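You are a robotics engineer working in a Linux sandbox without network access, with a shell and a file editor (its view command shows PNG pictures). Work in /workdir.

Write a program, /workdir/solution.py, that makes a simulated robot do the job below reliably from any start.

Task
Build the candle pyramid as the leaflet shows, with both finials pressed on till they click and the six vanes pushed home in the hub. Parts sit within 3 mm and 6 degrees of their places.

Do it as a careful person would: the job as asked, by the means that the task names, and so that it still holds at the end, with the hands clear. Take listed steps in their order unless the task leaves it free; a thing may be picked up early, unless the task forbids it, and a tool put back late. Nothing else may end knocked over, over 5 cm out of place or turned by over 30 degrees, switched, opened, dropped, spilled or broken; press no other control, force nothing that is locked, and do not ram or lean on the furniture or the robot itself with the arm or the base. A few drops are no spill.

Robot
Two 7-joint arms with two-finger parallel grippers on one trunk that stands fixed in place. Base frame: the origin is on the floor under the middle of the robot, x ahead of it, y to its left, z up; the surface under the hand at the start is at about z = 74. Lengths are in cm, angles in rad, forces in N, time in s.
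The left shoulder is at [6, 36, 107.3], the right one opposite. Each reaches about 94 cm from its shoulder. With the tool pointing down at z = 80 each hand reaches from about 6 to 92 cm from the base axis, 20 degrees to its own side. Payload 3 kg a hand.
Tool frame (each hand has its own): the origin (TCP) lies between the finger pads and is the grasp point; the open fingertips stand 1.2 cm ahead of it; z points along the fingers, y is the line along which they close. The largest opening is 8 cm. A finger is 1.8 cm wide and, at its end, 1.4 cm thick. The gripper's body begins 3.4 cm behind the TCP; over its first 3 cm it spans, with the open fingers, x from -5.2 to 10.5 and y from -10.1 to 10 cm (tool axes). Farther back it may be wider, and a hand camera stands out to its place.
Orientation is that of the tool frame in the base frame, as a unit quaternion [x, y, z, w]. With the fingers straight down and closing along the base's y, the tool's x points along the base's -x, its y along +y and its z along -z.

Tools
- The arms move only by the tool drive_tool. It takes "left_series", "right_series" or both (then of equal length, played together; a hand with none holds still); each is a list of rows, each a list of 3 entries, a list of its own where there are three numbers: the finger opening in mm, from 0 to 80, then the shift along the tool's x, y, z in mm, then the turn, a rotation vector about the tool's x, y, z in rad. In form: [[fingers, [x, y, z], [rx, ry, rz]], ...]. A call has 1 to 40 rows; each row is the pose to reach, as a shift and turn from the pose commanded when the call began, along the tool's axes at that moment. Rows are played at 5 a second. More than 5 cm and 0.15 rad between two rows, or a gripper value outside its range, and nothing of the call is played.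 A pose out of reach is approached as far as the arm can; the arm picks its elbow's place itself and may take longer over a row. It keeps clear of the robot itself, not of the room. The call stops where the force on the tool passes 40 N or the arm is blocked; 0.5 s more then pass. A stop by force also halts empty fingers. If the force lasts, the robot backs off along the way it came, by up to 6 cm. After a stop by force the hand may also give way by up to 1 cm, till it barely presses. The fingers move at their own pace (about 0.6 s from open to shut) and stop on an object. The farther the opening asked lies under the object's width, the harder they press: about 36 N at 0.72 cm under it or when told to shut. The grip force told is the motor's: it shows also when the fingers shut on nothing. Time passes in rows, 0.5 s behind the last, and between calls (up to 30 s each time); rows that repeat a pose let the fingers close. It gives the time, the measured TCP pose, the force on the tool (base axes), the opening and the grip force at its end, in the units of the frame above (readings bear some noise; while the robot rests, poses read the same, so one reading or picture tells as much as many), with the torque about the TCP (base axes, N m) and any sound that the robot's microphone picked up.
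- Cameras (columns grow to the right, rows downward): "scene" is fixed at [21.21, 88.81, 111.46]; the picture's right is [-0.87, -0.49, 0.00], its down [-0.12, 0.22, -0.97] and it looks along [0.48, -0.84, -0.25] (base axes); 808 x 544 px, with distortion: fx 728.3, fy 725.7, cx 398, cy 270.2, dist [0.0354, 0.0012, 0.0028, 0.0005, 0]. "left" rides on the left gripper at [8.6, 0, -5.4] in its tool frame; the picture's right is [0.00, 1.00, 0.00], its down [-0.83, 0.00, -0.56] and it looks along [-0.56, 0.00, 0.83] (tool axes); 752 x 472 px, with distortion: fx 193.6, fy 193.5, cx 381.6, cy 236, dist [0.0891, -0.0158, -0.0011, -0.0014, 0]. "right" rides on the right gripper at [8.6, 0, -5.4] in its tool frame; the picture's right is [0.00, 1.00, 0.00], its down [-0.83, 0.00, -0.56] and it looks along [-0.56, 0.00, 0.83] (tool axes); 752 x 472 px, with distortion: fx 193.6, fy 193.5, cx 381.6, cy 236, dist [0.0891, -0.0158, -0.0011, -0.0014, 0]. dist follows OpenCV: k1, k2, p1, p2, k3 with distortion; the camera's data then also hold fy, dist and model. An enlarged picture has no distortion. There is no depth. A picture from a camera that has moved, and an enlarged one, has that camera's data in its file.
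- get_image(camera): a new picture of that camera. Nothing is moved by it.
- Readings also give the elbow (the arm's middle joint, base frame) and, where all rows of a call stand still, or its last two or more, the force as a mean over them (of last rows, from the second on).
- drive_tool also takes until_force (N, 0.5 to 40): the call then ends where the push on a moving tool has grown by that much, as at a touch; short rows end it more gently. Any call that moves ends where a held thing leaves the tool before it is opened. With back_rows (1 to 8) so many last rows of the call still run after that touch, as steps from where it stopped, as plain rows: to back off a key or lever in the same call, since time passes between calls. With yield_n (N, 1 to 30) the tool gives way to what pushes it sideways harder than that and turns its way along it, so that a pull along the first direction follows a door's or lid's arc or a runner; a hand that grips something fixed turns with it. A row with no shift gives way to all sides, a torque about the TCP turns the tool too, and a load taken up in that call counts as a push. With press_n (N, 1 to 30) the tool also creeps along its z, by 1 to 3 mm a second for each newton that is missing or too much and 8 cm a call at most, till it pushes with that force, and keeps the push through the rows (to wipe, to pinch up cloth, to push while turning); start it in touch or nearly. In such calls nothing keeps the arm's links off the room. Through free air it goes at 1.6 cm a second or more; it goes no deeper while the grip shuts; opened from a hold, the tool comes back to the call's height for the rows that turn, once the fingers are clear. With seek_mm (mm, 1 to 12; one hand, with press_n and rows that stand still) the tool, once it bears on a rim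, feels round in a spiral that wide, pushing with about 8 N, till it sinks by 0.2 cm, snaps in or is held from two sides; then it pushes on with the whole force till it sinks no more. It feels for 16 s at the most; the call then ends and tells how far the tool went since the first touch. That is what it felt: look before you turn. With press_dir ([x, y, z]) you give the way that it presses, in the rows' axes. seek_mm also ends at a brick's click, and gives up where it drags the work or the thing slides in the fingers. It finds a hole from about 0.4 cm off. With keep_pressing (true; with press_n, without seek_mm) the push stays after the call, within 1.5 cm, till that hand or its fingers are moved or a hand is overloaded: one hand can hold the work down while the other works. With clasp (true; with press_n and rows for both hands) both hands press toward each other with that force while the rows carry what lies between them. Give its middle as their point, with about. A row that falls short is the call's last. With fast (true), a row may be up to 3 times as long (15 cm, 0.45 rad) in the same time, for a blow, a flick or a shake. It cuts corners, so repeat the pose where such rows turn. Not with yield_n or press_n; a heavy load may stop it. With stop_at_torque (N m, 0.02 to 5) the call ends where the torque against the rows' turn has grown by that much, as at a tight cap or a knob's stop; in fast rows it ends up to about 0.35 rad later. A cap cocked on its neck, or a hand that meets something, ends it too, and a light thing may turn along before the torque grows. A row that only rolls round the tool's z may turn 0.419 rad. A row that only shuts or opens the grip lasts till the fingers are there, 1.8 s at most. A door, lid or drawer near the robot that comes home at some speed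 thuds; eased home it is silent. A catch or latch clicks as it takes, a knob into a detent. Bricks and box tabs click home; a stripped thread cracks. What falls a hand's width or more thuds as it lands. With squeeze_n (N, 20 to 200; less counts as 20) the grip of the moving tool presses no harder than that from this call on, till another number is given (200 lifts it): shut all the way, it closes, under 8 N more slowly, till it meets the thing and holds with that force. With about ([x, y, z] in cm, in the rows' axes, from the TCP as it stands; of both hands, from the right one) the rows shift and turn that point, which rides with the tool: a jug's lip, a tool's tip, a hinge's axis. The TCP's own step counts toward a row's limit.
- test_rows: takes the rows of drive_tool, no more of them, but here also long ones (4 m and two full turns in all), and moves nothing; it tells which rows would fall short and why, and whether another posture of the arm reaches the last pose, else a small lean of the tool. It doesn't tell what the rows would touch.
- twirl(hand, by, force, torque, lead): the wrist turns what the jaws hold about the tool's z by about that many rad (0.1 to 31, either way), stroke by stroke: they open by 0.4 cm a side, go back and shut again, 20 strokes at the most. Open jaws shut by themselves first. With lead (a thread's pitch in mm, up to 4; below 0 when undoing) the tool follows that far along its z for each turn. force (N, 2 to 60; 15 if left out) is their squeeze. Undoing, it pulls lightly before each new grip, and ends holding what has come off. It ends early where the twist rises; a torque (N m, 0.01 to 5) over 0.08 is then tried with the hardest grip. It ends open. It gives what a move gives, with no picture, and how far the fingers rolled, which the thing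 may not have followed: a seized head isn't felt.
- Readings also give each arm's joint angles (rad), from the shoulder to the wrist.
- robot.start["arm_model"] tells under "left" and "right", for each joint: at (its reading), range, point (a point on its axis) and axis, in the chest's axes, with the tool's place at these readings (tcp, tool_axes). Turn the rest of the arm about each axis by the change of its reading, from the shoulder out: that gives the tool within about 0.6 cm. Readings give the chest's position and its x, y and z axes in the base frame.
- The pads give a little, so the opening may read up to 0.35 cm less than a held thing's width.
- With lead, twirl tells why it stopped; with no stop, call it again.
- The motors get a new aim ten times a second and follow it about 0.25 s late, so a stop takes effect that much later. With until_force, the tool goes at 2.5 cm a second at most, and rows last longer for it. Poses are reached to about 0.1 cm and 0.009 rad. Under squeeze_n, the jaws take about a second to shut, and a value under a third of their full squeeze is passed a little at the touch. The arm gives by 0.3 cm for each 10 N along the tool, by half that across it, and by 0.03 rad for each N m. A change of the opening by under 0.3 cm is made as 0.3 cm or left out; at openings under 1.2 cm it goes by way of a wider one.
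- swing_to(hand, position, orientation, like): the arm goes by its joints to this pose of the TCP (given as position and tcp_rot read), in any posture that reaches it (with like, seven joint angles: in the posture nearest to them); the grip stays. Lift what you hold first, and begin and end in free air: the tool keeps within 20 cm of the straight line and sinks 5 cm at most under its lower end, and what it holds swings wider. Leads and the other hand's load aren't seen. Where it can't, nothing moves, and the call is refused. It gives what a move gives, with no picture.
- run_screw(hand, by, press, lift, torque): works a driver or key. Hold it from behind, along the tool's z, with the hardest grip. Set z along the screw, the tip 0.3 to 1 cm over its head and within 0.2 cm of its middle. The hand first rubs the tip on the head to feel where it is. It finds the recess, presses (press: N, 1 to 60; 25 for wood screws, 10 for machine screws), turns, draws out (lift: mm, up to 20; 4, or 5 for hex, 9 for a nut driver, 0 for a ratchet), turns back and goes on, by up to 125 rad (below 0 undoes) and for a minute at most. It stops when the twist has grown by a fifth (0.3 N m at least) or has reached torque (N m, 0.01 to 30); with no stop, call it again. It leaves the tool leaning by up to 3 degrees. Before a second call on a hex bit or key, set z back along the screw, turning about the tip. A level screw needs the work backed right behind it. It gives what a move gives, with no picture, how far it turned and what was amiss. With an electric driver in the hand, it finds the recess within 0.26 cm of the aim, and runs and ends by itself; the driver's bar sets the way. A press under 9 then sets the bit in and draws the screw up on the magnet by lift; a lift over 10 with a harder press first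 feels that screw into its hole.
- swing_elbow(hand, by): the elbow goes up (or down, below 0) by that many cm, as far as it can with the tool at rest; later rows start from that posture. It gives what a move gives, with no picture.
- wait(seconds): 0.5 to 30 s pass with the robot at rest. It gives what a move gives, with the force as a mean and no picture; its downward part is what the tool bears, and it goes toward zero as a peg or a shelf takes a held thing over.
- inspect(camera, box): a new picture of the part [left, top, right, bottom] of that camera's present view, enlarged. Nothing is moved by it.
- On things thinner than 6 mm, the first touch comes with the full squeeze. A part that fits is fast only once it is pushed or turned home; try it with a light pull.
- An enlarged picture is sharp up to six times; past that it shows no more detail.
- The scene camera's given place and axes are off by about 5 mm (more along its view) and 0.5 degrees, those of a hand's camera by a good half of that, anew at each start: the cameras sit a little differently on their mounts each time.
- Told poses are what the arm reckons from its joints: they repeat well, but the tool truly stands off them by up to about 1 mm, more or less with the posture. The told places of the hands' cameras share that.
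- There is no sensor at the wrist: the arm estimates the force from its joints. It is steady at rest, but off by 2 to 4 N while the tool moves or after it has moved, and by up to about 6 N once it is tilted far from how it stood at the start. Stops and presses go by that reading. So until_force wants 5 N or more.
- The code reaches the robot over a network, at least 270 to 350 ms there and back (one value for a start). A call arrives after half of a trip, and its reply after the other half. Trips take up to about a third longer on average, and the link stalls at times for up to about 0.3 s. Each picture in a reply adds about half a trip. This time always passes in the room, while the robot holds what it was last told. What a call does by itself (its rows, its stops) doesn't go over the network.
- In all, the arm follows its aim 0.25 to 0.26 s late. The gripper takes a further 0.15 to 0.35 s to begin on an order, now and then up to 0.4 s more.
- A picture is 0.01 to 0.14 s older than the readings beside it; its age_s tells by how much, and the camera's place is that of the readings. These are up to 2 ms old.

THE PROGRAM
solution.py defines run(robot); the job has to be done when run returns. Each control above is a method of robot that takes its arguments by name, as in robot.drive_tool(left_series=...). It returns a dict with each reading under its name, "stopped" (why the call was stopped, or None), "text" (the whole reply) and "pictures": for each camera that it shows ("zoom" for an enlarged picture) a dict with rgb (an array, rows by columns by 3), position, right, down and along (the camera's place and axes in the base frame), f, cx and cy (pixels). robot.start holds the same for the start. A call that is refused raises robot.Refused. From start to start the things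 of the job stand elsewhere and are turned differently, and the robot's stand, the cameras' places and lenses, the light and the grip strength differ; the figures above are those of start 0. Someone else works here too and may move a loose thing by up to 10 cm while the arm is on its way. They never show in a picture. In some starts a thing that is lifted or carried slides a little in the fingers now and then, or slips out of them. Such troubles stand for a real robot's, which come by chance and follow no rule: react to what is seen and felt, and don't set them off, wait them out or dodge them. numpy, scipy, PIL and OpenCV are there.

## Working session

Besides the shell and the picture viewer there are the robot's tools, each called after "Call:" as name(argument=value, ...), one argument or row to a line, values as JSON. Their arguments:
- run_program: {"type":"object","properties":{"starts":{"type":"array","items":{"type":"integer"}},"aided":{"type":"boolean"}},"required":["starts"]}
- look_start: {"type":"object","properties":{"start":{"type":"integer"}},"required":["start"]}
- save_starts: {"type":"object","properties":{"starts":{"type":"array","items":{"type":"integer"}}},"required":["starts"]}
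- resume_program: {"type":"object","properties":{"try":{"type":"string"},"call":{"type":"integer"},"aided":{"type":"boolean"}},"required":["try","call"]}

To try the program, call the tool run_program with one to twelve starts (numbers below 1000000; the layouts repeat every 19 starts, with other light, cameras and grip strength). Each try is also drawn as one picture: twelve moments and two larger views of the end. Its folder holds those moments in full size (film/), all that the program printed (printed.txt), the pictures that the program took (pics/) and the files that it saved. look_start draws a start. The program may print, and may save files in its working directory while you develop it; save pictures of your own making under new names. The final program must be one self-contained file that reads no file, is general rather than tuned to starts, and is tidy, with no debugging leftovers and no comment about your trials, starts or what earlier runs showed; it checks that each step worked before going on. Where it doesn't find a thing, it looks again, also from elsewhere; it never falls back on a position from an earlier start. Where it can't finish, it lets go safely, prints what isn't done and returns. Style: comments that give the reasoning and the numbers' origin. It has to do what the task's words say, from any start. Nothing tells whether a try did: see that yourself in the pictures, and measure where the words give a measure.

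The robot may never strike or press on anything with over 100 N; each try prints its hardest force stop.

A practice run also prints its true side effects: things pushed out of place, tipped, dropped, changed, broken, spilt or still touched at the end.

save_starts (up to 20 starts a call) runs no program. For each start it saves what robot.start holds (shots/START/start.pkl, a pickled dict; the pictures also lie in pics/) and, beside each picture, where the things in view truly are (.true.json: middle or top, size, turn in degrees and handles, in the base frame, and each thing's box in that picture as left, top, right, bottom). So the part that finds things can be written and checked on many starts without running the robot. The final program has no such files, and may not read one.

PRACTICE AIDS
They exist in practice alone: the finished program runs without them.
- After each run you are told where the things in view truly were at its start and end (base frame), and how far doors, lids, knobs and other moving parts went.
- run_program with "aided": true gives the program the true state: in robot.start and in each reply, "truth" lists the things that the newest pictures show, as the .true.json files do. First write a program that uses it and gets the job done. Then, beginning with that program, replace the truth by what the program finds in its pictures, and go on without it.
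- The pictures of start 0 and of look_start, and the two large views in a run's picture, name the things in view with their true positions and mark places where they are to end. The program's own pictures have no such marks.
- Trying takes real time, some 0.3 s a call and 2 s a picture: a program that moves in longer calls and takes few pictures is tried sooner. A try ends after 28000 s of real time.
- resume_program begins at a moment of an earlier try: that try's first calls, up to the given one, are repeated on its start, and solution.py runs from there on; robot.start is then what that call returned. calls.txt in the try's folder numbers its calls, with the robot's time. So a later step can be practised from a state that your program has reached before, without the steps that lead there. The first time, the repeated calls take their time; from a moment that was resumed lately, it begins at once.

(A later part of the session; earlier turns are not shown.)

```bash
cd /workdir; cat src/f_arm.py src/g_robot.py
```

```text
# ---------------------------------------------------------------- the arms' reach and bulk

# Link lengths and joint ranges are those of robot.start["arm_model"]; the left arm counts its
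# twisting joints the other way round.
SHOULDER = {hand: np.array([6, 36 * SIDE[hand], 107.3]) for hand in HANDS}
UPPER_ARM, FOREARM, WRIST = np.array([(8.25, 0, 31.6), (-8.25, 0, 38.4), (-8.8, 0, 20.7)])
SIGNS = {"left": np.array([-1, 1, -1, 1, -1, 1, -1]), "right": np.ones(7)}
LOWEST = np.array([-2.86, -1.727, -2.86, 0.105, -2.86, -0.575, -3.647])
HIGHEST = np.array([2.86, 1.727, 2.86, 3.036, 2.86, 3.124, 2.076])


def bend(a):
    c, s, o = np.cos(a), np.sin(a), 0 * a
    return np.stack([c, o, s, o, o + 1, o, -s, o, c], -1).reshape(np.shape(a) + (3, 3))


def twist(a):
    c, s, o = np.cos(a), np.sin(a), 0 * a
    return np.stack([c, -s, o, s, c, o, o, o, o + 1], -1).reshape(np.shape(a) + (3, 3))


def chain(hand, joints):
    """Elbow, wrist, and the tool's place and axes, for joint angles (rad)."""
    q = np.moveaxis(joints * SIGNS[hand], -1, 0)
    axes = twist(q[0]) @ bend(q[1]) @ twist(q[2])
    elbow = SHOULDER[hand] + axes @ UPPER_ARM
    axes = axes @ bend(q[3])
    wrist = elbow + axes @ FOREARM
    axes = axes @ twist(q[4]) @ bend(q[5])
    return elbow, wrist, wrist + axes @ WRIST, axes @ twist(q[6])


def postures(hand, tool):
    """Joint angles that reach a pose: the last joint is tried in steps, the others follow from it."""
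    q7 = np.linspace(LOWEST[6], HIGHEST[6], 240) * SIGNS[hand][6]
    axes6 = tool[:3, :3] @ twist(-q7)
    reach = tool[:3, 3] - SHOULDER[hand] - axes6 @ WRIST
    a, b, found = norm(UPPER_ARM), norm(FOREARM), []
    with np.errstate(invalid="ignore"):  # what is out of reach becomes NaN, and drops out below
        q4 = np.arccos((norm(reach) ** 2 - a * a - b * b) / (2 * a * b)) + np.radians(angle(UPPER_ARM, FOREARM))
        reach4, reach6 = bend(-q4) @ UPPER_ARM + FOREARM, np.einsum("nji,nj->ni", axes6, reach)
        either_way = np.arccos(reach4[:, 2] / np.hypot(reach6[:, 0], reach6[:, 2]))
    for way in (1, -1):
        q6 = (np.arctan2(-reach6[:, 0], reach6[:, 2]) + way * either_way + 1.5) % (2 * np.pi) - 1.5
        axes5 = axes6 @ bend(-q6)
        reach5 = np.einsum("nji,nj->ni", axes5, reach) / reach4[:, :1]
        q5 = np.arctan2(-reach5[:, 1], reach5[:, 0])
        axes3 = axes5 @ twist(-q5) @ bend(-q4)
        for s in (1, -1):
            q1 = np.arctan2(s * axes3[:, 1, 2], s * axes3[:, 0, 2])
            q3 = np.arctan2(s * axes3[:, 2, 1], -s * axes3[:, 2, 0])
            found.append(np.c_[q1, s * np.arccos(axes3[:, 2, 2].clip(-1, 1)), q3, q4, q5, q6, q7])
    joints = np.vstack(found) * SIGNS[hand]
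    return joints[((joints > LOWEST + 0.06) & (joints < HIGHEST - 0.06)).all(1)]


def strain(hand, joints):
    """How awkward postures are: a low or stretched elbow, twisted links, joints near their ends."""
    ends = np.minimum(joints - LOWEST, HIGHEST - joints)
    return (0.12 * (140 - chain(hand, joints)[0][..., 2]) + 0.4 * abs(joints[..., [0, 2, 4]]).sum(-1)
            + 30 * ((0.45 - ends).clip(0) ** 2).sum(-1) + 30 * (0.9 - joints[..., 3]).clip(0) ** 2)


def nearest(hand, tool, joints, within=np.inf):
    """The posture for a pose that is next to the given one, if there is one within so many rad."""
    found = postures(hand, tool)
    apart = norm(found - joints)
    return found[apart.argmin()] if len(found) and apart.min() < within else None


def segment_distance(points, start, end):
    share = ((points - start) @ (end - start) / max(norm(end - start) ** 2, 1e-9)).clip(0, 1)
    return norm(points - start - share[:, None] * (end - start))


def limbs(hand, joints):
    """Upper arm, forearm and wrist as (start, end, radius)."""
    elbow, wrist, place, axes = chain(hand, joints)
    return [(SHOULDER[hand], elbow, 8), (elbow, wrist, 7), (wrist, place - 20.7 * axes[:, 2], 5.5)]


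class Gripper:
    """A hand as boxes with rounded edges, measured in side views from the other hand."""

    # Ranges along the tool's x, y and z, and the radius added all round.
    FINGER = np.array([(-0.9, 0.9, 0, 1.45, -0.55, 1.2, 0), (-1.05, 1.05, 0.8, 2.1, -1.4, -0.55, 0),
                       (-1.05, 1.05, 0.9, 2.65, -3.4, -1.4, 0)])
    BODY = np.array([(-2.1, 2.1, -10.1, 10.1, -6, -3.35, 0), (-5.2, -2, -2, 2, -7.8, -4, 0),
                     (-2.7, 2.7, -9.6, 9.6, -14.5, -6.5, 0.5), (0, 0, 0, 0, -22, -13, 4.6),
                     (3, 7, 0, 0, -9, -7.2, 0.7), (9.2, 9.2, 0, 0, -6.3, -6.3, 2)])
    WANTED = np.r_[[0.12] * 6, 0.3, 0.3, 0.5, 0.7, 0.4, 0.4]  # least room round each box

    def __init__(self, pose, gap):
        finger = self.FINGER + (0, 0, gap / 2, gap / 2, 0, 0, 0)
        boxes = np.vstack([finger, finger * (1, 1, -1, -1, 1, 1, 1), self.BODY])
        self.pose, self.radii = pose, boxes[:, 6]
        self.centres = (boxes[:, 0:6:2] + boxes[:, 1:6:2]) / 2
        self.halves = abs(boxes[:, 0:6:2] - self.centres)

    def room(self, points):
        """By how much the nearest point is farther off than wanted."""
        local = apply(inverse(self.pose), points)
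        local = local[(abs(local - (3, 0, -12)) < (13, 15, 19)).all(1)]
        outside = abs(local[:, None] - self.centres) - self.halves
        distance = norm(outside.clip(0)) + outside.max(-1).clip(None, 0)
        return (distance - self.radii - self.WANTED).min(initial=5)

    def room_along(self, direction):
        """The least coordinate along a direction that the hand takes up, with the room it wants."""
        extent = self.halves @ abs(direction @ self.pose[:3, :3]) + self.radii + self.WANTED
        return (apply(self.pose, self.centres) @ direction - extent).min()

    def hides(self, points, eye):
        """Which points the fingers or the palm hide."""
        points, eye = (apply(inverse(self.pose), p) for p in (points, eye))
        ray = (eye - points + 1e-9)[:, None]
        a, b = ((self.centres[:8] + s * self.halves[:8] - points[:, None]) / ray for s in (1, -1))
        return (np.minimum(a, b).max(2).clip(0) < np.maximum(a, b).min(2).clip(None, 1)).any(1)

    @property
    def skin(self):
        points = []
        for centre, half, radius in zip(self.centres, self.halves, self.radii):
            grid = np.array(list(itertools.product(
                *(np.linspace(-h, h, int(2.5 * h) + 2) for h in half + radius))))
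            grid = grid[np.isclose(abs(grid), half + radius).any(1)]
            core = grid.clip(-half, half)
            points.append(centre + core + radius * unit(grid - core))
        return apply(self.pose, np.vstack(points))


def arm_skin(hand, joints):
    ball = unit([p for p in itertools.product(range(-2, 3), repeat=3) if max(map(abs, p)) == 2])
    return np.vstack([centre + radius * ball for start, end, radius in limbs(hand, joints)
                      for centre in np.linspace(start, end, 9)])


class Obstacles:
    """What an arm has to keep clear of: points on things, the table, and the walls at its edges."""

    SILL = 6.5  # a window sill juts out this far from the wall on the right

    def __init__(self, points, table):
        self.points = np.vstack([np.zeros((1, 3))] + points)
        self.coarse = self.points[thinned(self.points, 1.5)]
        self.planes = [(Z, TABLE), (-X, -table[1, 0]), (Y, table[0, 1] + self.SILL)]
        self.tree = cKDTree(self.points)

    def hand_room(self, tool, gap):
        gripper = Gripper(tool, gap)
        near = self.points[norm(self.points - apply(tool, -8 * Z)) < 20]
        return min(gripper.room(near), *(gripper.room_along(n) - d for n, d in self.planes))

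    def arm_room(self, hand, joints):
        """Like hand_room; an arm wants 1.5 cm, as its elbow wanders a little by itself."""
        room = []
        for start, end, radius in limbs(hand, joints):
            room.append(segment_distance(self.coarse, start, end).min() - radius)
            room += [end @ n - d - radius for n, d in self.planes]
        return min(room) - 1.5

    def load_room(self, skin):
        return min(self.tree.query(skin[::len(skin) // 250 + 1], distance_upper_bound=6)[0].min(),
                   *((skin @ n).min() - d for n, d in self.planes))

    def posture(self, hand, tool, also=()):
        """(cost, joints) of the easiest free posture for a pose; it has to lead on to these others."""
        found = postures(hand, tool)
        if len(found):
            found = found[np.argsort(strain(hand, found))]
            found = found[thinned(found, 0.25)][:8]
        best = np.inf, None
        for joints in found:
            cost = strain(hand, joints)
            if cost > best[0]:
                break
            onward = [nearest(hand, pose, joints, 0.9) for pose in also]
            if all(q is not None for q in onward):
                room = self.arm_room(hand, joints)
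                cost = max(strain(hand, q) for q in onward + [joints]) + max(4 - room, 0)
                if room > 0 and cost < best[0]:
                    best = cost, joints
        return best


# ---------------------------------------------------------------- moving and looking

# A hand's camera in the tool frame, as the task gives it.
MOUNT = frame((8.6, 0, -5.4), np.c_[Y, unit((-0.8275, 0, -0.5615)), unit((-0.5615, 0, 0.8275))])
PICTURE = np.array([752, 472])

# Edges of a finger that its camera sees well (y from the pad's face), measured in enlarged pictures.
FINGER_LINES = np.array([
    (0.835, 0.947, 0.89, 0.835, 0.947, -0.36), (0.835, 1.442, 0.84, 0.835, 1.442, -0.31),
    (0.835, 0.15, 1.05, 0.835, 1.1, 1.05), (0.7, 0.803, -0.51, -0.75, 0.803, -0.51),
    (-0.835, 0.1, -0.51, -0.835, 0.6, -0.51), (0.94, 1.578, -0.66, 0.94, 2.444, -1.96),
    (0.94, 2.555, -2.26, 0.94, 2.555, -2.96), (-0.99, 0.884, -0.61, -0.99, 1.436, -1.66)]).reshape(-1, 2, 3)
OPEN_FINGERS = Model("fingers", "white", [], [
    (line, unit((1, 0, -0.6))) for line in
    [*(FINGER_LINES + 3.995 * Y), *(FINGER_LINES + 3.995 * Y) * (1, -1, 1),
     np.array([(1.35, -5, -3.345), (1.35, 5, -3.345)])]], spacing=0.04, period=360)


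def straight(start, end, step):
    """Poses along a straight way, at most step (cm) and 0.13 rad apart, without the first."""
    six = difference(start, end)
    count = int(max(norm(six[:3]) / step, norm(six[3:]) / 0.13)) + 1
    return [start @ motion(six * (i + 1) / count) for i in range(count)]


def parking(hand):
    """High up in front of the shoulder: out of the other arm's way, and clear of the wall."""
    return shift(36, 34 * SIDE[hand], TABLE + 34) @ DOWN


class Arms:
    """The robot, what it holds, and the things that it knows of."""

    def __init__(self, robot):
        self.robot, self.readings = robot, dict(robot.start)
        self.lens = robot.start["pictures"]
        self.opening = {hand: 8.0 for hand in HANDS}
        self.mount = {hand: MOUNT for hand in HANDS}
        self.offset = {hand: np.eye(4) for hand in HANDS}  # from the rounded reading to the tool
        self.load = {}  # hand: (thing, its pose in the tool frame)
        self.things = []
        self.table = np.array([(20, -57), (94, 57)], float)  # a cautious guess, till it is seen

    # ---- readings

    def call(self, name, **arguments):
        reply = getattr(self.robot, name)(**arguments)
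        self.readings.update(reply)
        self.follow()
        return reply

    def follow(self):
        for hand, (thing, grasp) in self.load.items():
            self.put(thing, self.tool(hand) @ grasp)

    def put(self, thing, pose):
        """Gives a thing a new pose; what is fitted to it goes along."""
        change = pose @ inverse(thing.pose)
        thing.pose = pose
        for other in self.things:
            if other.seat is thing:
                self.put(other, change @ other.pose)

    def told(self, hand):
        axes = Rotation.from_quat(self.readings[hand + "_tcp_rot"]).as_matrix()
        return frame(self.readings[hand + "_position"], axes)

    def tool(self, hand):
        return self.told(hand) @ self.offset[hand]

    def joints(self, hand):
        return np.array(self.readings[hand + "_joint angles"])

    def gap(self, hand):
        return self.readings[hand + "_finger_gap"]

    def gripper(self, hand):
        return Gripper(self.tool(hand), self.gap(hand))

    def bulk(self, hand):
        return [self.gripper(hand).skin, arm_skin(hand, self.joints(hand))]

    def obstacles(self, without=(), more=()):
        return Obstacles([thing.skin for thing in self.things if thing not in without] + list(more), self.table)

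    # ---- short moves

    def drive(self, hand, poses, **options):
        """Plays poses as rows; gives the reply of the last call."""
        for first in range(0, len(poses), 40):
            steps = [difference(self.tool(hand), pose) for pose in poses[first:first + 40]]
            rows = [[10 * self.opening[hand], (10 * s[:3]).tolist(), s[3:].tolist()] for s in steps]
            reply = self.call("drive_tool", **{hand + "_series": rows}, **options)
            if reply["stopped"]:
                break
        return reply

    def move(self, hand, pose, step=3.0, **options):
        """A straight move through free air; it takes a second go if the arm began under load."""
        for _ in range(2):
            stopped = self.drive(hand, straight(self.tool(hand), pose, step), **options)["stopped"]
            if norm(difference(self.tool(hand), pose)[:3]) < 0.5:
                return
            if stopped:
                break
        raise Trouble(f"the {hand} hand fell short: {stopped or 'out of reach'}")

    def settle(self, hand, pose, within=0.02):
        """Moves, and makes up for what the arm falls short by."""
        for _ in range(4):
            self.move(hand, pose, 1.5)
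            note("settle", difference(self.tool(hand), pose))
            if norm(difference(self.tool(hand), pose) * (1, 1, 1, 5, 5, 5)) < within:
                break

    def fingers(self, hand, opening, **options):
        self.opening[hand] = float(np.clip(opening, 0, 8))
        self.drive(hand, [self.tool(hand)] * 3, **options)

    # ---- long moves

    def travel(self, hand, goal, posture=None):
        """Takes the tool to a pose: up as far as needed, across by the joints, and down."""
        thing, grasp = self.load.get(hand, (None, None))
        obstacles = self.obstacles([thing], self.bulk(OTHER[hand]))
        start, joints, gap = self.tool(hand), self.joints(hand), self.gap(hand)
        posture = obstacles.posture(hand, goal)[1] if posture is None else posture
        if posture is None:
            raise Trouble(f"the {hand} hand has no posture for {goal[:3, 3].round()}")

        def room(tool):
            load = obstacles.load_room(apply(tool @ grasp, thing.model.skin)) if thing else np.inf
            return min(obstacles.hand_room(tool, gap), load - 0.15)

        def ladder(pose, at):
            """Ever higher poses over one, drawn in a little toward the shoulder, with their postures."""
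            inward, least, rungs = unit((SHOULDER[hand] - pose[:3, 3]) * (1, 1, 0)), min(room(pose), 0), []
            for slope in (0, 0.4, 1):
                q = at
                for height in range(0, 27, 2):
                    tool = frame(height * (Z + slope * inward)) @ pose
                    q = nearest(hand, tool, q, 0.6) if height else q
                    if q is None or room(tool) < least - 0.05:
                        break
                    if height % 4 == 0 and (height or not slope) and room(tool) > 1.5:
                        rungs.append((height * (1 + slope), tool, q))
            return rungs

        line = straight(start, goal, 1)
        if len(line) < 9 and nearest(hand, goal, joints, 0.6) is not None and norm(posture - joints) < 0.9 \
                and min(map(room, line)) > min(room(start), room(goal), 0.3) - 0.05:
            return self.move(hand, goal)
        ways = sorted(itertools.product(ladder(start, joints), ladder(goal, posture)),
                      key=lambda way: way[0][0] + way[1][0])
        homely = obstacles.posture(hand, parking(hand) @ shift(x=-6))[1]
        for between in [[]] + [[homely]] * (homely is not None):
            for (up, first, q1), (down, _, q2) in ways:
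                stops = [q1] + between + [q2]
                path = np.vstack([np.linspace(a, b, int(abs(a - b).max() / 0.07) + 2)
                                  for a, b in zip(stops, stops[1:])])
                if all(room(frame(*chain(hand, q)[2:])) > 1.4 and obstacles.arm_room(hand, q) > 0
                       for q in path[np.argsort(np.arange(len(path)) % 5, kind="stable")]):
                    if up:
                        self.move(hand, first)
                    for stop in stops[1:]:
                        self.sweep(hand, stop)
                    return self.move(hand, goal) if down else None
        raise Trouble(f"the {hand} arm has no free way to {goal[:3, 3].round()}")

    def sweep(self, hand, joints, halvings=2):
        """Goes straight by the joints, in pieces that keep within what swing_to allows."""
        path = np.linspace(self.joints(hand), joints, 21)
        places, axes = chain(hand, path)[2:]
        sag = places[[0, -1], 2].min() - places[:, 2].min()
        if not halvings or sag < 4 and segment_distance(places, places[0], places[-1]).max() < 17:
            try:
                reply = self.call("swing_to", hand=hand, position=places[-1].tolist(), like=joints.tolist(),
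                                  orientation=Rotation.from_matrix(axes[-1]).as_quat().tolist())
            except self.robot.Refused:
                if not halvings:
                    return self.drive(hand, [frame(*pose) for pose in zip(places, axes)])
            else:
                if norm(self.tool(hand)[:3, 3] - places[-1]) > 1:
                    raise Trouble(f"the {hand} arm was stopped on its way ({reply['stopped']})")
                return None
        self.sweep(hand, path[10], halvings - 1)
        return self.sweep(hand, joints, halvings - 1)

    def park(self, hand):
        if norm(difference(self.tool(hand), parking(hand))) > 1:
            self.travel(hand, parking(hand))

    # ---- pictures

    def picture(self, hand, box):
        picture = self.robot.inspect(camera=hand, box=[int(edge) for edge in box])["pictures"]["zoom"]
        left, _, right = np.linalg.svd(np.c_[picture["right"], picture["down"], picture["along"]])
        tool = frame(picture["position"], left @ right) @ inverse(MOUNT)
        self.offset[hand] = inverse(self.told(hand)) @ tool  # a picture tells the pose more finely
        self.follow()
        return View(picture, tool @ self.mount[hand])

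    def close_view(self, hand, points):
        """An enlarged picture that just takes in these points."""
        lens = self.lens[hand]
        local = apply(inverse(self.tool(hand) @ self.mount[hand]), points)
        rays = local[:, :2] / local[:, 2:].clip(1)
        rays *= 1 + 0.07 * norm(rays)[:, None].clip(0, 1.3) ** 2  # the lens's distortion, roughly
        pixels = (lens["f"] * rays + (lens["cx"], lens["cy"])).clip(0, PICTURE)
        size = PICTURE * np.clip(((np.ptp(pixels, axis=0) + 16) / PICTURE).max(), 1 / 6, 1)
        corner = ((pixels.min(0) + pixels.max(0) - size) / 2).clip(0, PICTURE - size)
        return self.picture(hand, np.r_[corner, corner + size])

    def wide_view(self, hand):
        view = self.picture(hand, np.r_[0, 0, PICTURE])
        mask, gripper = np.zeros(view.blind.shape, np.uint8), self.gripper(hand)
        for centre, half in zip(gripper.centres[:7], gripper.halves[:7] + 0.1):
            corners = apply(gripper.pose, centre + half * np.array(list(itertools.product((1, -1), repeat=3))))
            cv2.fillConvexPoly(mask, cv2.convexHull(view.project(corners)[0].clip(-2e4, 2e4).astype(np.int32)), 1)
        view.blind = (mask > 0) | silhouette(view, self.gripper(OTHER[hand]).skin, 0.8)
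        return view

    def calibrate(self, hand):
        """Finds how the camera really sits, from the open fingers; gives the share of edges that fit."""
        self.fingers(hand, 8)
        views = [self.picture(hand, (left, 285, left + 200, 411)) for left in (170, 393)]
        for view in views:
            view.pose, view.eye = MOUNT, MOUNT[:3, 3]
        fingers = Thing(OPEN_FINGERS, np.eye(4))
        slide(fingers, views, (0.9, 0.7, 0.9), 0.1)
        share = fit(fingers, views, [0.5] * 6, 0.2)
        self.mount[hand] = inverse(fingers.pose) @ MOUNT
        return share
```

```bash
cd /workdir; cat src/h_plan.py
```

```text
# ---------------------------------------------------------------- choosing grasps

# Points of each part that the middle of the pads may take, the best first. They lie on straight
# stretches, where a pad touches along a line and the part cannot swivel.
HOLDS = {
    BASE: [cup + 3.45 * Z for cup in CUPS],
    TURNTABLE: [14.2 * Z, 11 * Z, 6.4 * Z],
    TREE: [2.3 * Z, 3.65 * Z],
    CANDLE: [4 * Z, 3.1 * Z],
    POST: [11.2 * Z, 4.6 * Z],
    CROSSBAR: [x * X + 1.05 * Z for x in (2.8, -2.8, 1.4, -1.4)],  # the spindle comes up at 0
    FINIAL: [1.1 * Z, 1.4 * Z],
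    HUB: [1.35 * Z, 1.8 * Z],
    VANE: [6.6 * X, 5.6 * X],
}
PAD = 0.3  # the middle of the pads lies this far ahead of the TCP
SPARE = 0.5  # each finger opens this far beyond the part
APPROACH = 5  # a grasp begins this far back along the fingers, where the camera sees the part well


class Place:
    """Where a part is to go: a pose on its seat (or in the room), and how deep it slides in."""

    def __init__(self, model, seat, local, depth=0.0, turns=None):
        self.model, self.seat, self.local, self.depth = model, seat, local, depth
        self.out = X if model is VANE and seat else np.linalg.solve(local[:3, :3], Z)  # in the part's axes
        turns = range(0, 360, model.period or 20) if turns is None else turns
        self.turns = [turn(self.out, a) for a in turns]  # all of these look alike, or will do

    @property
    def pose(self):
        return self.seat.pose @ self.local if self.seat else self.local

    def above(self, height, turned=np.eye(4)):
        """The part's pose when it has this far still to go."""
        return self.pose @ turned @ frame(height * self.out)


def span(model, grip):
    """The width of a part between the pads."""
    x, y, z = apply(inverse(grip), model.points).T
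    between = (abs(x) < 0.85) & (abs(z - PAD) < 0.85) & (abs(y) < 3.2)
    return 2 * abs(y[between]).max(initial=0)


def grips(model):
    """(cost, hold, tilt): the tool is at hold @ turn about z @ tilt in the part's frame.

    A positive pitch leans the hand with its camera on top. A part that lies on the table may have
    to be taken nearer to the fingertips.
    """
    found = []
    for (rank, hold), pitch, aside in itertools.product(
            enumerate(HOLDS[model]), np.arange(-90, 91, 7.5), (0, 0.35, 0.6)):
        if (abs(pitch) > 40 or not (aside or pitch % 15)) and (model is not BASE or abs(pitch) < 40):
            tilt = shift(x=aside * np.sign(pitch)) @ turn(Y, pitch) @ DOWN @ shift(z=-PAD)
            cost = abs(pitch) / 25 + 4 * aside + (0 if model is BASE else rank / 2)
            found.append((cost, hold, tilt))
    return sorted(found, key=lambda grip: grip[0])


def spins(part, hold):
    """The turns about its z at which the fingers can close on a part."""
    if part.model is BASE:  # closing toward its middle, the pads bear its weight squarely
        return [bearing(hold) + 90, bearing(hold) - 90]
    if not part.model.round:
        return [0, 180]
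    return range(0, 360, 20)


def way_out(part):
    """A part leaves a rack along its own axis, and anything else straight up."""
    return part.pose[:3, 2] if part.pose[2, 2] > 0.99 else Z


class Planner:
    """Weighs the ways to take one part and to bring it to its place."""

    def __init__(self, arms, part, place, helper=()):
        """helper are points on the other arm, if that is to hold the seat."""
        self.part, self.place = part, place
        self.others = arms.obstacles([part], helper)
        self.everything = arms.obstacles()
        self.known = {}

    def ease(self, hand, tool, onward, room):
        """(cost, posture) for a pose that the hand fits at with this much room."""
        key = hand, (tool.round(1) + 0).tobytes()
            self.known[key] = self.others.posture(hand, tool, onward)
        cost, joints = self.known[key]
        return cost + 4 * max(0.6 - room, 0), joints

    def taking(self, grip):
        """(tool, the poses before and after it, room for the hand)."""
        tool, gap = self.part.pose @ grip, span(self.part.model, grip) + 2 * SPARE
        onward = [tool @ shift(z=-APPROACH), frame(2.5 * way_out(self.part)) @ tool]
        room = self.everything.hand_room(tool, gap)
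        if room > 0:
            room = min(room, *(self.everything.hand_room(tool @ shift(z=-z), gap) for z in (1.5, 3, 5)),
                       self.others.hand_room(onward[1], gap - 2 * SPARE))
        return tool, onward, room

    def placing(self, grip, turned):
        tool, gap = self.place.above(0, turned) @ grip, span(self.part.model, grip)
        key = (tool.round(1) + 0).tobytes()
            hovers = [self.place.above(h, turned) @ grip for h in np.linspace(0, self.place.depth + 2, 4)[1:]]
            room = self.others.hand_room(tool, gap + 2 * SPARE)
            if room > 0:
                room = min(room, *(self.others.hand_room(hover, gap) for hover in hovers),
                           *(self.others.hand_room(tool @ shift(z=-z), gap + 2 * SPARE) for z in (2, 4)))
            self.known[key] = tool, [hovers[-1], tool @ shift(z=-4)], room

    def best_turn(self, hand, grip):
        """(cost, turn, posture) of the easiest way to place the part with this grip."""
        best = np.inf, None, None
        for turned in self.place.turns:
            tool, onward, room = self.placing(grip, turned)
            if room > 0:
                cost, joints = self.ease(hand, tool, onward, room)
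                if cost < best[0]:
                    best = cost, turned, joints
        return best

    def best_grip(self, hands=HANDS):
        """(cost, hand, grip, posture at the part); the cost is infinite if there is none."""
        part, best = self.part, (np.inf, None, None, None)
        hands = [hand for hand in hands if norm(part.middle - SHOULDER[hand]) < 100]
        for cost, hold, tilt in grips(part.model):
            if cost + 4 > best[0]:  # two easy postures cost about 4 together
                break
            for spun in spins(part, hold):
                grip = frame(hold) @ turn(Z, spun) @ tilt
                tool, onward, room = self.taking(grip)
                for hand in hands if room > 0 else ():
                    there = self.best_turn(hand, grip)[0]
                    if cost + there + 2 < best[0]:
                        here, joints = self.ease(hand, tool, onward, room)
                        if cost + here + there < best[0]:
                            best = cost + here + there, hand, grip, joints
        return best


def levelled(thing):
    """The same pose of a round thing, turned about its axis so that its y is level."""
    if not thing.model.round or thing.model.period or thing.pose[2, 2] > 0.999:
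        return thing.pose
    return thing.pose @ turn(Z, bearing(thing.pose[2, :2]))


def building_site(arms, base):
    """(cost, place) of the best spot for the base: near both hands, with room for them all round."""
    points = arms.obstacles([base]).points
    spots = np.array([base.pose[:2, 3], *itertools.product(range(40, 63), range(-16, 17))], float)
    # A hand that takes a part needs some 8 cm beside it, and more if the part is tall.
    room = cKDTree(points[:, :2]).query(spots)[0] - 9.6
    room = np.minimum(room, spots[:, 0] - arms.table[0, 0] - 11)
    cost = (norm(spots - (50, 0)) / 6) ** 2 + ((8 - room).clip(0) / 2.5) ** 2
    cost[1:] += 3 + 100 * (room[1:] < 1.5)  # moving it is worth it only for a clear gain
    return None if cost.argmin() == 0 else spots[cost.argmin()]


def free_spots(arms, part):
    """Spots on the table where a part can wait, the best first."""
    spots = np.array(list(itertools.product(range(36, 72, 2), range(-40, 41, 2))), float)
    room = cKDTree(arms.obstacles([part]).points[:, :2]).query(spots)[0] - part.model.radius / 2
    room = np.minimum(room, spots[:, 0] - arms.table[0, 0] - 6)
    cost = norm(spots - (50, 18 * np.sign(part.middle[1]))) / 6 + (11 - room).clip(0)
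    order = np.argsort(cost)[:(room > 4).sum()]
    return spots[order[thinned(spots[order], 12)][:3]]


def steadying(arms, hub, slot, vane, place):
    """How to hold the hub while a vane goes in: (hand, tool as it grips, posture, turn to make).

    The pads take the hub from both sides of the slot, between its neighbours. The hand then turns
    the slot to where the other hand can best bring the vane.
    """
    helper = max(HANDS, key=lambda hand: norm(SHOULDER[hand] - vane.middle))
    obstacles, axis = arms.obstacles([hub]), hub.pose[:3, 2]
    facing = bearing((hub.pose @ slot)[:3, 0])
    options = []
    for height, pitch, spun in itertools.product((2.1, 2.5), (0, 15, -15, 30, -30), (0, 180)):
        grip = turn(Z, bearing(slot[:3, 0]) + spun) @ shift(z=height) @ turn(Y, pitch) @ DOWN @ shift(z=-PAD)
        tool = hub.pose @ grip
        if min(obstacles.hand_room(tool @ shift(z=-z), 2 * (HUB_RADIUS + SPARE)) for z in (0, 1, 3)) < -0.1:
            continue
        for way in range(-60, 61, 30):
            by = (way - 90 * SIDE[helper] - facing + 180) % 360 - 180
            half, whole = (about(hub.pose[:3, 3], turn(axis, by * share)) for share in (0.5, 1))
            if abs(by) < 85:
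                cost, middle = obstacles.posture(helper, half @ tool, [tool, whole @ tool])
                if middle is not None:
                    options.append((cost + abs(pitch) / 25 + height, by, tool, whole, middle))
    best = np.inf, None
    for cost, by, tool, whole, middle in sorted(options, key=lambda option: option[0]):
        if cost + 4 > best[0]:
            break
        before = hub.pose
        arms.put(hub, whole @ before)
        bulk = [Gripper(whole @ tool, 2 * HUB_RADIUS).skin, arm_skin(helper, nearest(helper, whole @ tool, middle))]
        cost += Planner(arms, vane, place, bulk).best_grip([OTHER[helper]])[0]
        arms.put(hub, before)
        if cost < best[0]:
            best = cost, (helper, tool, nearest(helper, tool, middle), by)
    return best
```

```bash
cd /workdir; cat src/i_job.py devtail.py build.sh mkres.py tmp/pv.py tmp/pl.py
```

```text
# ---------------------------------------------------------------- the job

# Poses (x, y, height over the table, turn) from which one hand sees its half of the table.
OUTLOOKS = [(40, 28, 31, 0), (55, 10, 31, 55), (68, 28, 30, 0), (60, 32, 31, -70), (58, 18, 31, -175)]

# For each part: how far up (a vane: out) its origin sits on its seat, how deep it slides in, and
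# the push it gets. Push fits take up to 25 N; the others only need to be felt to touch.
FITS = {
    TURNTABLE: (1.3, 1.6, 6), TREE: (2.03, 0.9, 6), CANDLE: (2.4, 1.4, 6), POST: (1.1, 1.3, 8),
    CROSSBAR: (12.9, 5.1, 8), FINIAL: (13.1, 1.0, 28), HUB: (15.25, 1.45, 10), VANE: (0.75, 1.95, 28),
}
GIVE = 0.03  # cm that the arm gives for each newton along the tool, and half that across it


def on(seat, model, spot=np.eye(4)):
    level, depth, _ = FITS[model]
    return Place(model, seat, spot @ frame(level * (X if model is VANE else Z)), depth)


class Builder(Arms):
    """Takes the parts one by one, and checks each step by sight and touch."""

    helper = None  # the hand that holds the hub

    # ---- finding things

    def wide_views(self, hand):
        self.park(OTHER[hand])
        views = []
        for x, y, height, yaw in OUTLOOKS:
            self.travel(hand, shift(x, y * SIDE[hand], TABLE + height) @ turn(Z, yaw * SIDE[hand]) @ DOWN)
            views.append(self.wide_view(hand))
        table = table_chroma(views)
        for view in views:
            view.colours = classify(view, table)
        return views

    def survey(self):
        """Looks over the whole table, forgets loose things that have gone, and finds what lacks."""
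        votes = Votes([view for hand in HANDS for view in self.wide_views(hand)])
        self.table = votes.table
        for thing in [thing for model in KIT for thing in self.loose(model)]:
            seen = Thing(thing.model, thing.pose)
            if merit(seen, votes, self.things, thing) < 0.42 or norm(seen.middle - thing.middle) > 1:
                self.things.remove(thing)
        find_all(votes, self.things)

    def loose(self, model):
        return [thing for thing in self.things if thing.model is model and not thing.seat]

    def riders(self, seat):
        return [thing for thing in self.things if thing.seat is seat]

    def screens(self, *seen):
        """All that may stand in front of these things in a picture."""
        return [thing for thing in self.things if thing not in seen] + [self.gripper(hand) for hand in HANDS]

    def look_at(self, hand, part):
        """Measures a part from close by; False if it is not where it was."""
        corners = np.array(list(itertools.product((-1, 1), repeat=3)))
        views = [self.close_view(hand, (part.skin[::7, None] + corners).reshape(-1, 3))]
        screens, best = self.screens(part), (0.47, None)
        # One picture tells little of depth, so height and tilt are let go only if that fits better.
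        for spread in (0.5, 0.5, 0.06, 0.7, 0.7, 5), (0.5, 0.5, 0.4, 6, 6, 5):
            seen = Thing(part.model, part.pose)
            slide(seen, views, (0.9, 0.9, 0), 0.15, screens)
            share = fit(seen, views, spread, 0.35, screens, frame(seen.middle))
            note("look", part, views, seen, share)
            if share > best[0] + 0.08:
                best = share, seen.pose
            if share > 0.87:
                break
        if best[1] is not None:
            self.put(part, best[1])
        return best[1] is not None

    def measure_load(self, hand, views):
        """Measures how a part sits in the fingers; gives the share of its edges that fit."""
        part, tool = self.check_load(hand), self.tool(hand)
        screens, pads = self.screens(part), tool @ shift(z=PAD)
        seen = Thing(part.model, part.pose)
        share = fit(seen, views, (0.15, 0.03, 0.15, 1, 4, 1), 0.2, screens, pads)
        if share < 0.75:  # it may have slid or swivelled between the pads
            rival, steps = Thing(part.model, part.pose), np.arange(-1, 1.01, 0.2)
            scan(rival, views, [pads @ shift(x, 0, z) @ turn(Y, a) @ inverse(pads) @ part.pose
                                for x in steps for z in steps for a in range(-24, 25, 3)], 0.2, screens)
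            rival_share = fit(rival, views, (0.3, 0.03, 0.3, 1, 6, 1), 0.3, screens, pads)
            if rival_share > share + 0.08:
                seen, share = rival, rival_share
        note("load", part, views, seen, share, pads)
        if share > 0.45:
            self.load[hand] = part, inverse(tool) @ seen.pose
            self.follow()
        return share

    def check_load(self, hand):
        part = self.load[hand][0]
        if self.gap(hand) < 0.2:  # the thinnest hold, the spindle, is 0.6 wide
            self.things.remove(self.load.pop(hand)[0])
            raise Trouble(f"the {part.model.name} has slipped out of the fingers")
        return part

    def measure_seat(self, seat, views, riders=()):
        """Measures a piece of the pyramid; only the base can slide, and the others lean or turn."""
        seen, screens = united(seat, riders), self.screens(seat, *riders)
        spread = {BASE: (0.3, 0.3, 0.08, 0.2, 0.2, 2), TURNTABLE: (0.08, 0.08, 0.06, 1, 1, 10),
                  HUB: (0.2, 0.2, 0.1, 1, 1, 5)}.get(seat.model, (0.08, 0.08, 0.06, 0.7, 0.7, 0.1))
        share = fit(seen, views, spread, 0.35, screens)
        note("seat", seat, views, seen, share)
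        if share < 0.5:
            raise Trouble(f"the {seat.model.name} is not where it was")
        self.put(seat, seen.pose)

    # ---- taking and fitting

    def take(self, hand, part, grip, posture):
        width = span(part.model, grip)
        if not self.helper:
            self.park(OTHER[hand])
        self.fingers(hand, width + 2 * SPARE)
        ready = part.pose @ grip @ shift(z=-APPROACH)
        self.travel(hand, ready, nearest(hand, ready, posture))
        if not self.look_at(hand, part):
            self.things.remove(part)
            raise Trouble(f"the {part.model.name} is not where it was")
        self.close_on(hand, part.pose @ grip, width, FITS.get(part.model, (0, 0, 30))[2] > 20)
        self.load[hand] = part, inverse(self.tool(hand)) @ part.pose
        self.move(hand, frame(2.5 * way_out(part)) @ self.tool(hand), 1)
        views = [self.close_view(hand, part.skin)]
        if part.model in (TURNTABLE, HUB):
            spin(part, views)
            self.load[hand] = part, inverse(self.tool(hand)) @ part.pose
        self.measure_load(hand, views)

    def close_on(self, hand, tool, width, firmly):
        self.move(hand, tool @ shift(z=-2))
        self.move(hand, tool, 0.7, until_force=10)
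        self.fingers(hand, 0, squeeze_n=200 if firmly else 35)
        note("gap", self.gap(hand), width, self.readings[hand + "_finger_force"])
        if not width - 0.45 < self.gap(hand) < width + 0.15:  # the pads give by up to 0.35
            raise Trouble(f"the fingers shut to {self.gap(hand):.2f} cm instead of {width:.2f}")

    def holding(self, hand, pose):
        """The tool's pose that gives the part in its fingers this pose."""
        return pose @ inverse(self.load[hand][1])

    def aim(self, hand, place, turned, height):
        """Brings the part to this height over its place, by pictures that show both."""
        part, seat = self.load[hand][0], place.seat
        for _ in range(4):
            near = seat.skin[norm(seat.skin - place.pose[:3, 3]) < (20 if seat.model is BASE else 9)]
            views = [self.close_view(hand, np.vstack([part.skin, near]))]
            self.measure_seat(seat, views, self.riders(seat) if part.model is TREE else ())
            self.measure_load(hand, views)
            miss = difference(part.pose, place.above(height, turned))
            note("miss", miss)
            self.settle(hand, self.holding(hand, place.above(height, turned)))
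            if norm(miss[:3]) < (0.04 if part.model is VANE else 0.12) and norm(miss[3:5]) < 0.03:
                break

    def push(self, hand, place, **options):
        """Presses the part toward its place, and lets the arm spring back; gives what is left to go."""
        part, tool = self.load[hand][0], self.tool(hand)
        way = -place.pose[:3, :3] @ place.out @ tool[:3, :3]
        force = FITS[part.model][2]
        reply = self.drive(hand, [tool] * (12 if force > 20 else 7), press_n=force, press_dir=way.tolist(), **options)
        note("push", self.shortfall(place, part), reply)
        self.drive(hand, [self.tool(hand) @ frame(-force * GIVE * way * (0.5, 0.5, 1) * (2 if self.helper else 1) * 0.8)] * 2)
        note("relax", self.shortfall(place, part), self.readings)
        return self.shortfall(place, part)

    def shortfall(self, place, part):
        return apply(inverse(place.pose), part.pose[:3, 3]) @ place.out

    def bring(self, hand, place):
        part, grasp = self.load[hand]
        planner = Planner(self, part, place, self.bulk(self.helper) if self.helper else ())
        _, turned, posture = planner.best_turn(hand, inverse(grasp))
        if turned is None:
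            raise Trouble(f"the {part.model.name} cannot be placed as it is held")
        hover = self.holding(hand, place.above(place.depth + 2, turned))
        self.travel(hand, hover, nearest(hand, hover, posture))
        self.check_load(hand)
        if place.seat:
            self.insert(hand, place, turned)
        else:
            self.measure_load(hand, [self.close_view(hand, part.skin)])
            goal = self.holding(hand, place.above(-0.08, turned))
            self.drive(hand, straight(self.tool(hand), goal, 0.25), until_force=6)
        self.let_go(hand)
        if not self.look_at(hand, part):
            self.things.remove(part)
            raise Trouble(f"the {part.model.name} has not stayed where it was put")
        note("rest", difference(place.above(0, turned), part.pose))
        part.seat = place.seat

    def insert(self, hand, place, turned):
        part = self.load[hand][0]
        for attempt in range(3):
            self.aim(hand, place, turned, place.depth + (0.25 if part.model is VANE else 0.4))
            goal = self.holding(hand, place.above(0, turned))
            reply = self.drive(hand, straight(self.tool(hand), goal, 0.25), until_force=8)
            note("down", self.shortfall(place, part), reply)
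            on_rim = self.shortfall(place, part) > place.depth - 0.4
            if self.push(hand, place, **({"seek_mm": 3} if on_rim else {})) < 0.5:
                return
            self.move(hand, self.holding(hand, place.above(place.depth + 1, turned)), 1)
        raise Trouble(f"the {part.model.name} does not go in")

    def let_go(self, hand):
        self.load.pop(hand, None)
        self.fingers(hand, self.gap(hand) + 2 * SPARE + 0.1)
        self.move(hand, self.tool(hand) @ shift(z=-4), 1.5)

    def occupant(self, place):
        for thing in self.riders(place.seat):
            if thing.model is place.model and norm(thing.pose[:3, 3] - place.pose[:3, 3]) < 0.5:
                return thing
        return None

    def carry(self, parts, place, hands=HANDS):
        """Brings the first of these parts that a hand can bring; False if there is none."""
        for part in parts:
            part.pose = levelled(part)
            planner = Planner(self, part, place, self.bulk(self.helper) if self.helper else ())
            cost, hand, grip, posture = planner.best_grip(hands)
            note("plan", part, cost, hand, grip)
            if hand:
                self.take(hand, part, grip, posture)
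                self.bring(hand, place)
                return True
        return False

    def fill(self, place):
        if not self.occupant(place) and not self.carry(self.loose(place.model), place):
            raise Trouble(f"no hand can bring the {place.model.name} to its place")
        return self.occupant(place)

    # ---- the fan

    def turn_hub(self, hub, degrees):
        start, centre, axis = self.tool(self.helper), hub.pose[:3, 3], hub.pose[:3, 2]
        turns = [about(centre, turn(axis, a)) for a in np.linspace(0, degrees, int(abs(degrees) / 5) + 2)[1:]]
        reply = self.drive(self.helper, [step @ start for step in turns])
        note("turn", degrees, difference(self.tool(self.helper), turns[-1] @ start), reply)
        self.put(hub, self.tool(self.helper) @ inverse(start) @ hub.pose)

    def fit_vane(self, hub):
        vane = self.loose(VANE)[0]
        empty = [slot for slot in SLOTS if not self.occupant(on(hub, VANE, slot))]
        plans = [(steadying(self, hub, slot, vane, on(hub, VANE, slot)), slot) for slot in empty]
        (cost, plan), slot = min(plans, key=lambda pair: pair[0][0])
        if plan is None:
            raise Trouble("no way for two hands to fit the next vane")
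        helper, tool, posture, degrees = plan
        grip = inverse(hub.pose) @ tool
        note("plan", hub, cost, helper, grip)
        self.fingers(helper, 2 * (HUB_RADIUS + SPARE))
        self.travel(helper, tool @ shift(z=-3), nearest(helper, tool @ shift(z=-3), posture))
        riders = self.riders(hub)
        self.measure_seat(hub, [self.close_view(helper, united(hub, riders).skin)], riders)
        self.close_on(helper, hub.pose @ grip, 2 * HUB_RADIUS, True)
        self.helper = helper
        self.turn_hub(hub, degrees)
        if not self.carry([vane], on(hub, VANE, slot), [OTHER[helper]]):
            raise Trouble("no way to bring the vane")
        self.move(OTHER[helper], frame(8 * unit((hub.pose @ slot)[:3, 0] + Z)) @ self.tool(OTHER[helper]))
        self.helper = None
        self.let_go(helper)

    def build(self):
        if not self.things:
            for hand in HANDS:
                self.park(hand)
                note("calibrate", self.calibrate(hand))
            self.survey()
            site = building_site(self, self.loose(BASE)[0])
            if site is not None:
                self.carry(self.loose(BASE), Place(BASE, None, shift(*site, TABLE), turns=range(0, 360, 20)))
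        base = self.loose(BASE)[0]
        turntable = self.fill(on(base, TURNTABLE, turn(Z, 90)))
        for hole in TREE_HOLES:
            self.fill(on(turntable, TREE, frame(hole)))
        for cup in CUPS:
            self.fill(on(base, CANDLE, frame(cup)))
        posts = [self.fill(on(base, POST, frame(hole))) for hole in POST_HOLES]
        self.fill(on(base, CROSSBAR))
        for post in posts:
            self.fill(on(post, FINIAL))
        hub = self.fill(on(turntable, HUB, turn(Z, 30)))
        while len(self.riders(hub)) < 6:
            self.fit_vane(hub)
        for hand in HANDS:
            self.park(hand)


def run(robot):
    builder = Builder(robot)
    try:
        builder.build()
    except Trouble as trouble:
        print("Not done:", trouble)


import pickle as _pk, time as _tm, traceback as _tb
np.set_printoptions(precision=2, suppress=True, linewidth=220)
_B = []; _N = [0]; _LOG = open("dev.txt", "w"); _T0 = _tm.time()
_i0 = Arms.__init__
def _init(self, robot): _i0(self, robot); _B.append(self); self.ncalls = 0
Arms.__init__ = _init
def _state(b):
    ix = lambda t: b.things.index(t) if t in b.things else None
    return dict(things=[(t.model.name, t.pose, ix(t.seat)) for t in b.things], table=b.table, mount=b.mount, offset=b.offset, opening=b.opening,
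                load={h: (ix(t), g) for h, (t, g) in b.load.items()}, readings={k: v for k, v in b.readings.items() if k not in ("pictures", "truth")})
def note(kind, *a):
    b = _B[-1]; out = []
    if kind in ("look", "load", "seat"):
        part, views, seen, share = a[:4]; _N[0] += 1
        ref = a[4] if len(a) > 4 else frame(part.pose[:3, 3])
        d = motion(np.zeros(6)); ch = inverse(ref) @ seen.pose @ inverse(part.pose) @ ref; d = difference(np.eye(4), ch)
        out = [f"#{_N[0]}", part.model.name, f"{share:.2f}", d[:3], np.degrees(d[3:]).round(1)]
        v = views[0]; im = v.rgb[..., ::-1].copy()
        P, n, uv, c = v.match(seen, 0.06, [s for s in b.screens() if s is not part and (getattr(s, 'seat', None) is not part or seen.model is part.model)])
        for q in np.round(v.project(apply(seen.pose, P))[0]).astype(int): cv2.circle(im, (int(q[0]), int(q[1])), 1, (0, 255, 0), -1)
        cv2.putText(im, f"{_N[0]} {kind} {part.model.name} {share:.2f}", (5, 25), 0, .8, (0, 0, 255), 2)
        cv2.imwrite(f"o{_N[0]:03d}.jpg", im)
        _pk.dump(dict(kind=kind, state=_state(b), part=(part.model.name, part.pose), seen=seen.pose,
                      views=[dict(jpg=cv2.imencode(".png", v.rgb)[1], f=v.f, cx=v.centre[0], cy=v.centre[1], pose=v.pose) for v in views]), open(f"o{_N[0]:03d}.pkl", "wb"))
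    elif kind == "plan":
        part, cost, hand, grip = a
        out = [part.model.name, part.middle.round(1), f"{cost:.1f}", hand] + ([] if grip is None else [grip[:3, 3], f"pitch {np.degrees(np.arctan2(grip[2,0], -grip[2,2])):.0f}"])
        _pk.dump(_state(b), open(f"state_{b.readings['time']:.1f}.pkl", "wb"))
    else:
        for x in a:
            if isinstance(x, dict):
                extra = [l[:160] for l in x["text"].split("\n") if l and not l.startswith(("left_", "right_", "chest", "time", "left joints", "right joints", "stops so far"))]
                out += [x["stopped"], np.array(x["left_ft_force"]).round(), np.array(x["right_ft_force"]).round(), *extra]
            elif isinstance(x, np.ndarray) and x.shape == (6,): out += [x[:3], np.degrees(x[3:]).round(1)]
            elif isinstance(x, float): out.append(f"{x:.2f}")
            else: out.append(x)
    print(f"{b.readings['time']:.0f}", kind, *out, file=_LOG, flush=True)
_c0 = Arms.call
def _call(self, name, **k):
    try: r = _c0(self, name, **k)
    except self.robot.Refused as e: note("REFUSED", name, str(e)[:120]); raise
    if "press_n" not in k and (r["stopped"] or max(norm(np.array(r[h + "_ft_force"])) for h in HANDS) > 13):
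        note("STOP" if r["stopped"] else "FORCE", name, "<".join(f.name for f in _tb.extract_stack()[-2:-6:-1]), r)
    return r
Arms.call = _call
_run = run
def run(robot):
    try: _run(robot)
    except Exception: print(_tb.format_exc()[-900:])
    note("end", _tm.time() - _T0, _tm.process_time()); _pk.dump(_state(_B[-1]), open("state_end.pkl", "wb"))
cd /workdir
if [ "$1" = final ]; then cat src/*.py | grep -v '^\s*note(' | grep -v 'thing.merit' > solution.py; else cat src/*.py devtail.py $1 > solution.py; fi
python3 -m py_compile solution.py
# python3 mkres.py RUN TIME -> tmp/res.py (state restore) and prints the call number
import sys,pickle,base64,glob
d='runs/'+sys.argv[1]; f=min(glob.glob(d+'/state_[0-9]*.pkl'),key=lambda f:abs(float(f.split('state_')[1][:-4])-float(sys.argv[2])))
st=pickle.load(open(f,'rb')); t=st['readings']['time']
calls=[l.split() for l in open(d+'/calls.txt') if l[0].isdigit()]
n=[c for c in calls if float(c[1])<=t+.06 and c[3]!='inspect'][-1]
lens={h:{k:v for k,v in pickle.load(open('shots/0/start.pkl','rb'))['pictures'][h].items() if k!='rgb'} for h in('left','right')}
open('tmp/res.py','w').write(f"""
import base64 as _b64
_ST=_pk.loads(_b64.b64decode({base64.b64encode(pickle.dumps((st,lens)))!r}))
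_i1=Arms.__init__
def _init2(self,robot):
    _i1(self,robot); st,lens=_ST; M={{m.name:m for m in list(KIT)+list(FIXTURES)}}
    self.lens=lens; self.things=[Thing(M[n],p) for n,p,_ in st['things']]
    for t,(_,_,i) in zip(self.things,st['things']): t.seat=None if i is None else self.things[i]
    self.table,self.mount,self.offset,self.opening=st['table'],st['mount'],st['offset'],st['opening']
    self.readings={{**st['readings'],**self.readings}}
Arms.__init__=_init2
""")
print(f,n)
from pl import *
def restore(f):
    st=pickle.load(open(f,'rb')); st=st.get('state',st); r=R(); r.start=dict(st['readings'],pictures=None); b=Builder(r)
    b.things=[Thing(M[n],p) for n,p,_ in st['things']]
    for t,(_,_,i) in zip(b.things,st['things']): t.seat=None if i is None else b.things[i]
    b.table,b.mount,b.offset,b.opening=st['table'],st['mount'],st['offset'],st['opening']; b.load={h:(b.things[i],g) for h,(i,g) in st['load'].items()}
    return b
if __name__=='__main__':
    b=restore('runs/010_start3/state_end.pkl'); tt=[t for t in b.things if t.model is TURNTABLE][0]; hub=b.loose(HUB)[0]; hub.pose=on(tt,HUB,turn(Z,30)).pose; hub.seat=tt
    for k in range(6):
        t0=time.time(); vane=b.loose(VANE)[0]; empty=[s for s in SLOTS if not b.occupant(on(hub,VANE,s))]
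        (cost,plan),slot=min([(steadying(b,hub,s,vane,on(hub,VANE,s)),s) for s in empty],key=lambda p:p[0][0])
        if plan is None: print('none',time.time()-t0); break
        h,tool,q,by=plan; g=inverse(hub.pose@turn(Z,bearing(slot[:3,0])))@tool; W=about(hub.pose[:3,3],turn(Z,by)); b.put(hub,W@hub.pose)
        c,h2,grip,_=Planner(b,vane,on(hub,VANE,slot),[Gripper(W@tool,5.4).skin]).best_grip([OTHER[h]])
        print(f'{time.time()-t0:.0f}s {cost:.1f}',h,'by',round(by),'to',round(bearing((hub.pose@slot)[:3,0])),'helper x,z',g[:3,0].round(2),g[:3,2].round(2),g[2,3].round(1),'vane',grip[:3,3],grip[:3,0].round(2),grip[:3,2].round(2))
        vane.pose=on(hub,VANE,slot).pose; vane.seat=hub
import sys; sys.path.insert(0,'/workdir')
from dev import *
import dev
dev.note=lambda *a:None
M={m.name:m for m in list(KIT)+list(FIXTURES)}
class R: pass
def world(s):
    r=R(); r.start=pickle.load(open(f'shots/{s}/start.pkl','rb')); b=Builder(r)
    W,b.table=pickle.load(open(f'tmp/world{s}.pkl','rb')); b.things=[Thing(M[n],p) for n,p in W]; return b
if __name__=='__main__':
  for s in map(int,sys.argv[1:]):
    b=world(s); out=[]; t0=time.time()
    def fill(place):
        part=b.loose(place.model)[0]; part.pose=levelled(part); t=time.time(); P=Planner(b,part,place); cost,hand,grip,q=P.best_grip()
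        if hand is None: out.append(f'!!{part.model.name}{part.middle[:2].round()}'); turned=np.eye(4)
        else:
            turned=P.best_turn(hand,grip)[1]; pitch=np.degrees(np.arctan2(grip[2,0],-grip[2,2]))
            out.append(f'{part.model.name[:2]}{hand[0].upper()}{cost:.0f}'+(f'/{pitch:.0f}' if abs(pitch)>1 else ''))
        b.put(part,place.above(0,turned)); part.seat=place.seat; return part
    base=b.loose(BASE)[0]; site=building_site(b,base)
    if site is not None: fill(Place(BASE,None,shift(*site,TABLE),turns=range(0,360,20)))
    tt=fill(b.on(base,TURNTABLE,yaw=90))
    for h in TREE_HOLES: fill(b.on(tt,TREE,h))
    for c in CUPS[:1]: fill(b.on(base,CANDLE,c))
    posts=[fill(b.on(base,POST,h)) for h in POST_HOLES]; fill(b.on(base,CROSSBAR))
    for p in posts: fill(b.on(p,FINIAL))
    fill(b.on(tt,HUB,yaw=30))
    print(s,f'{time.time()-t0:.0f}s',base.pose[:2,3].round(),' '.join(out),flush=True)
```

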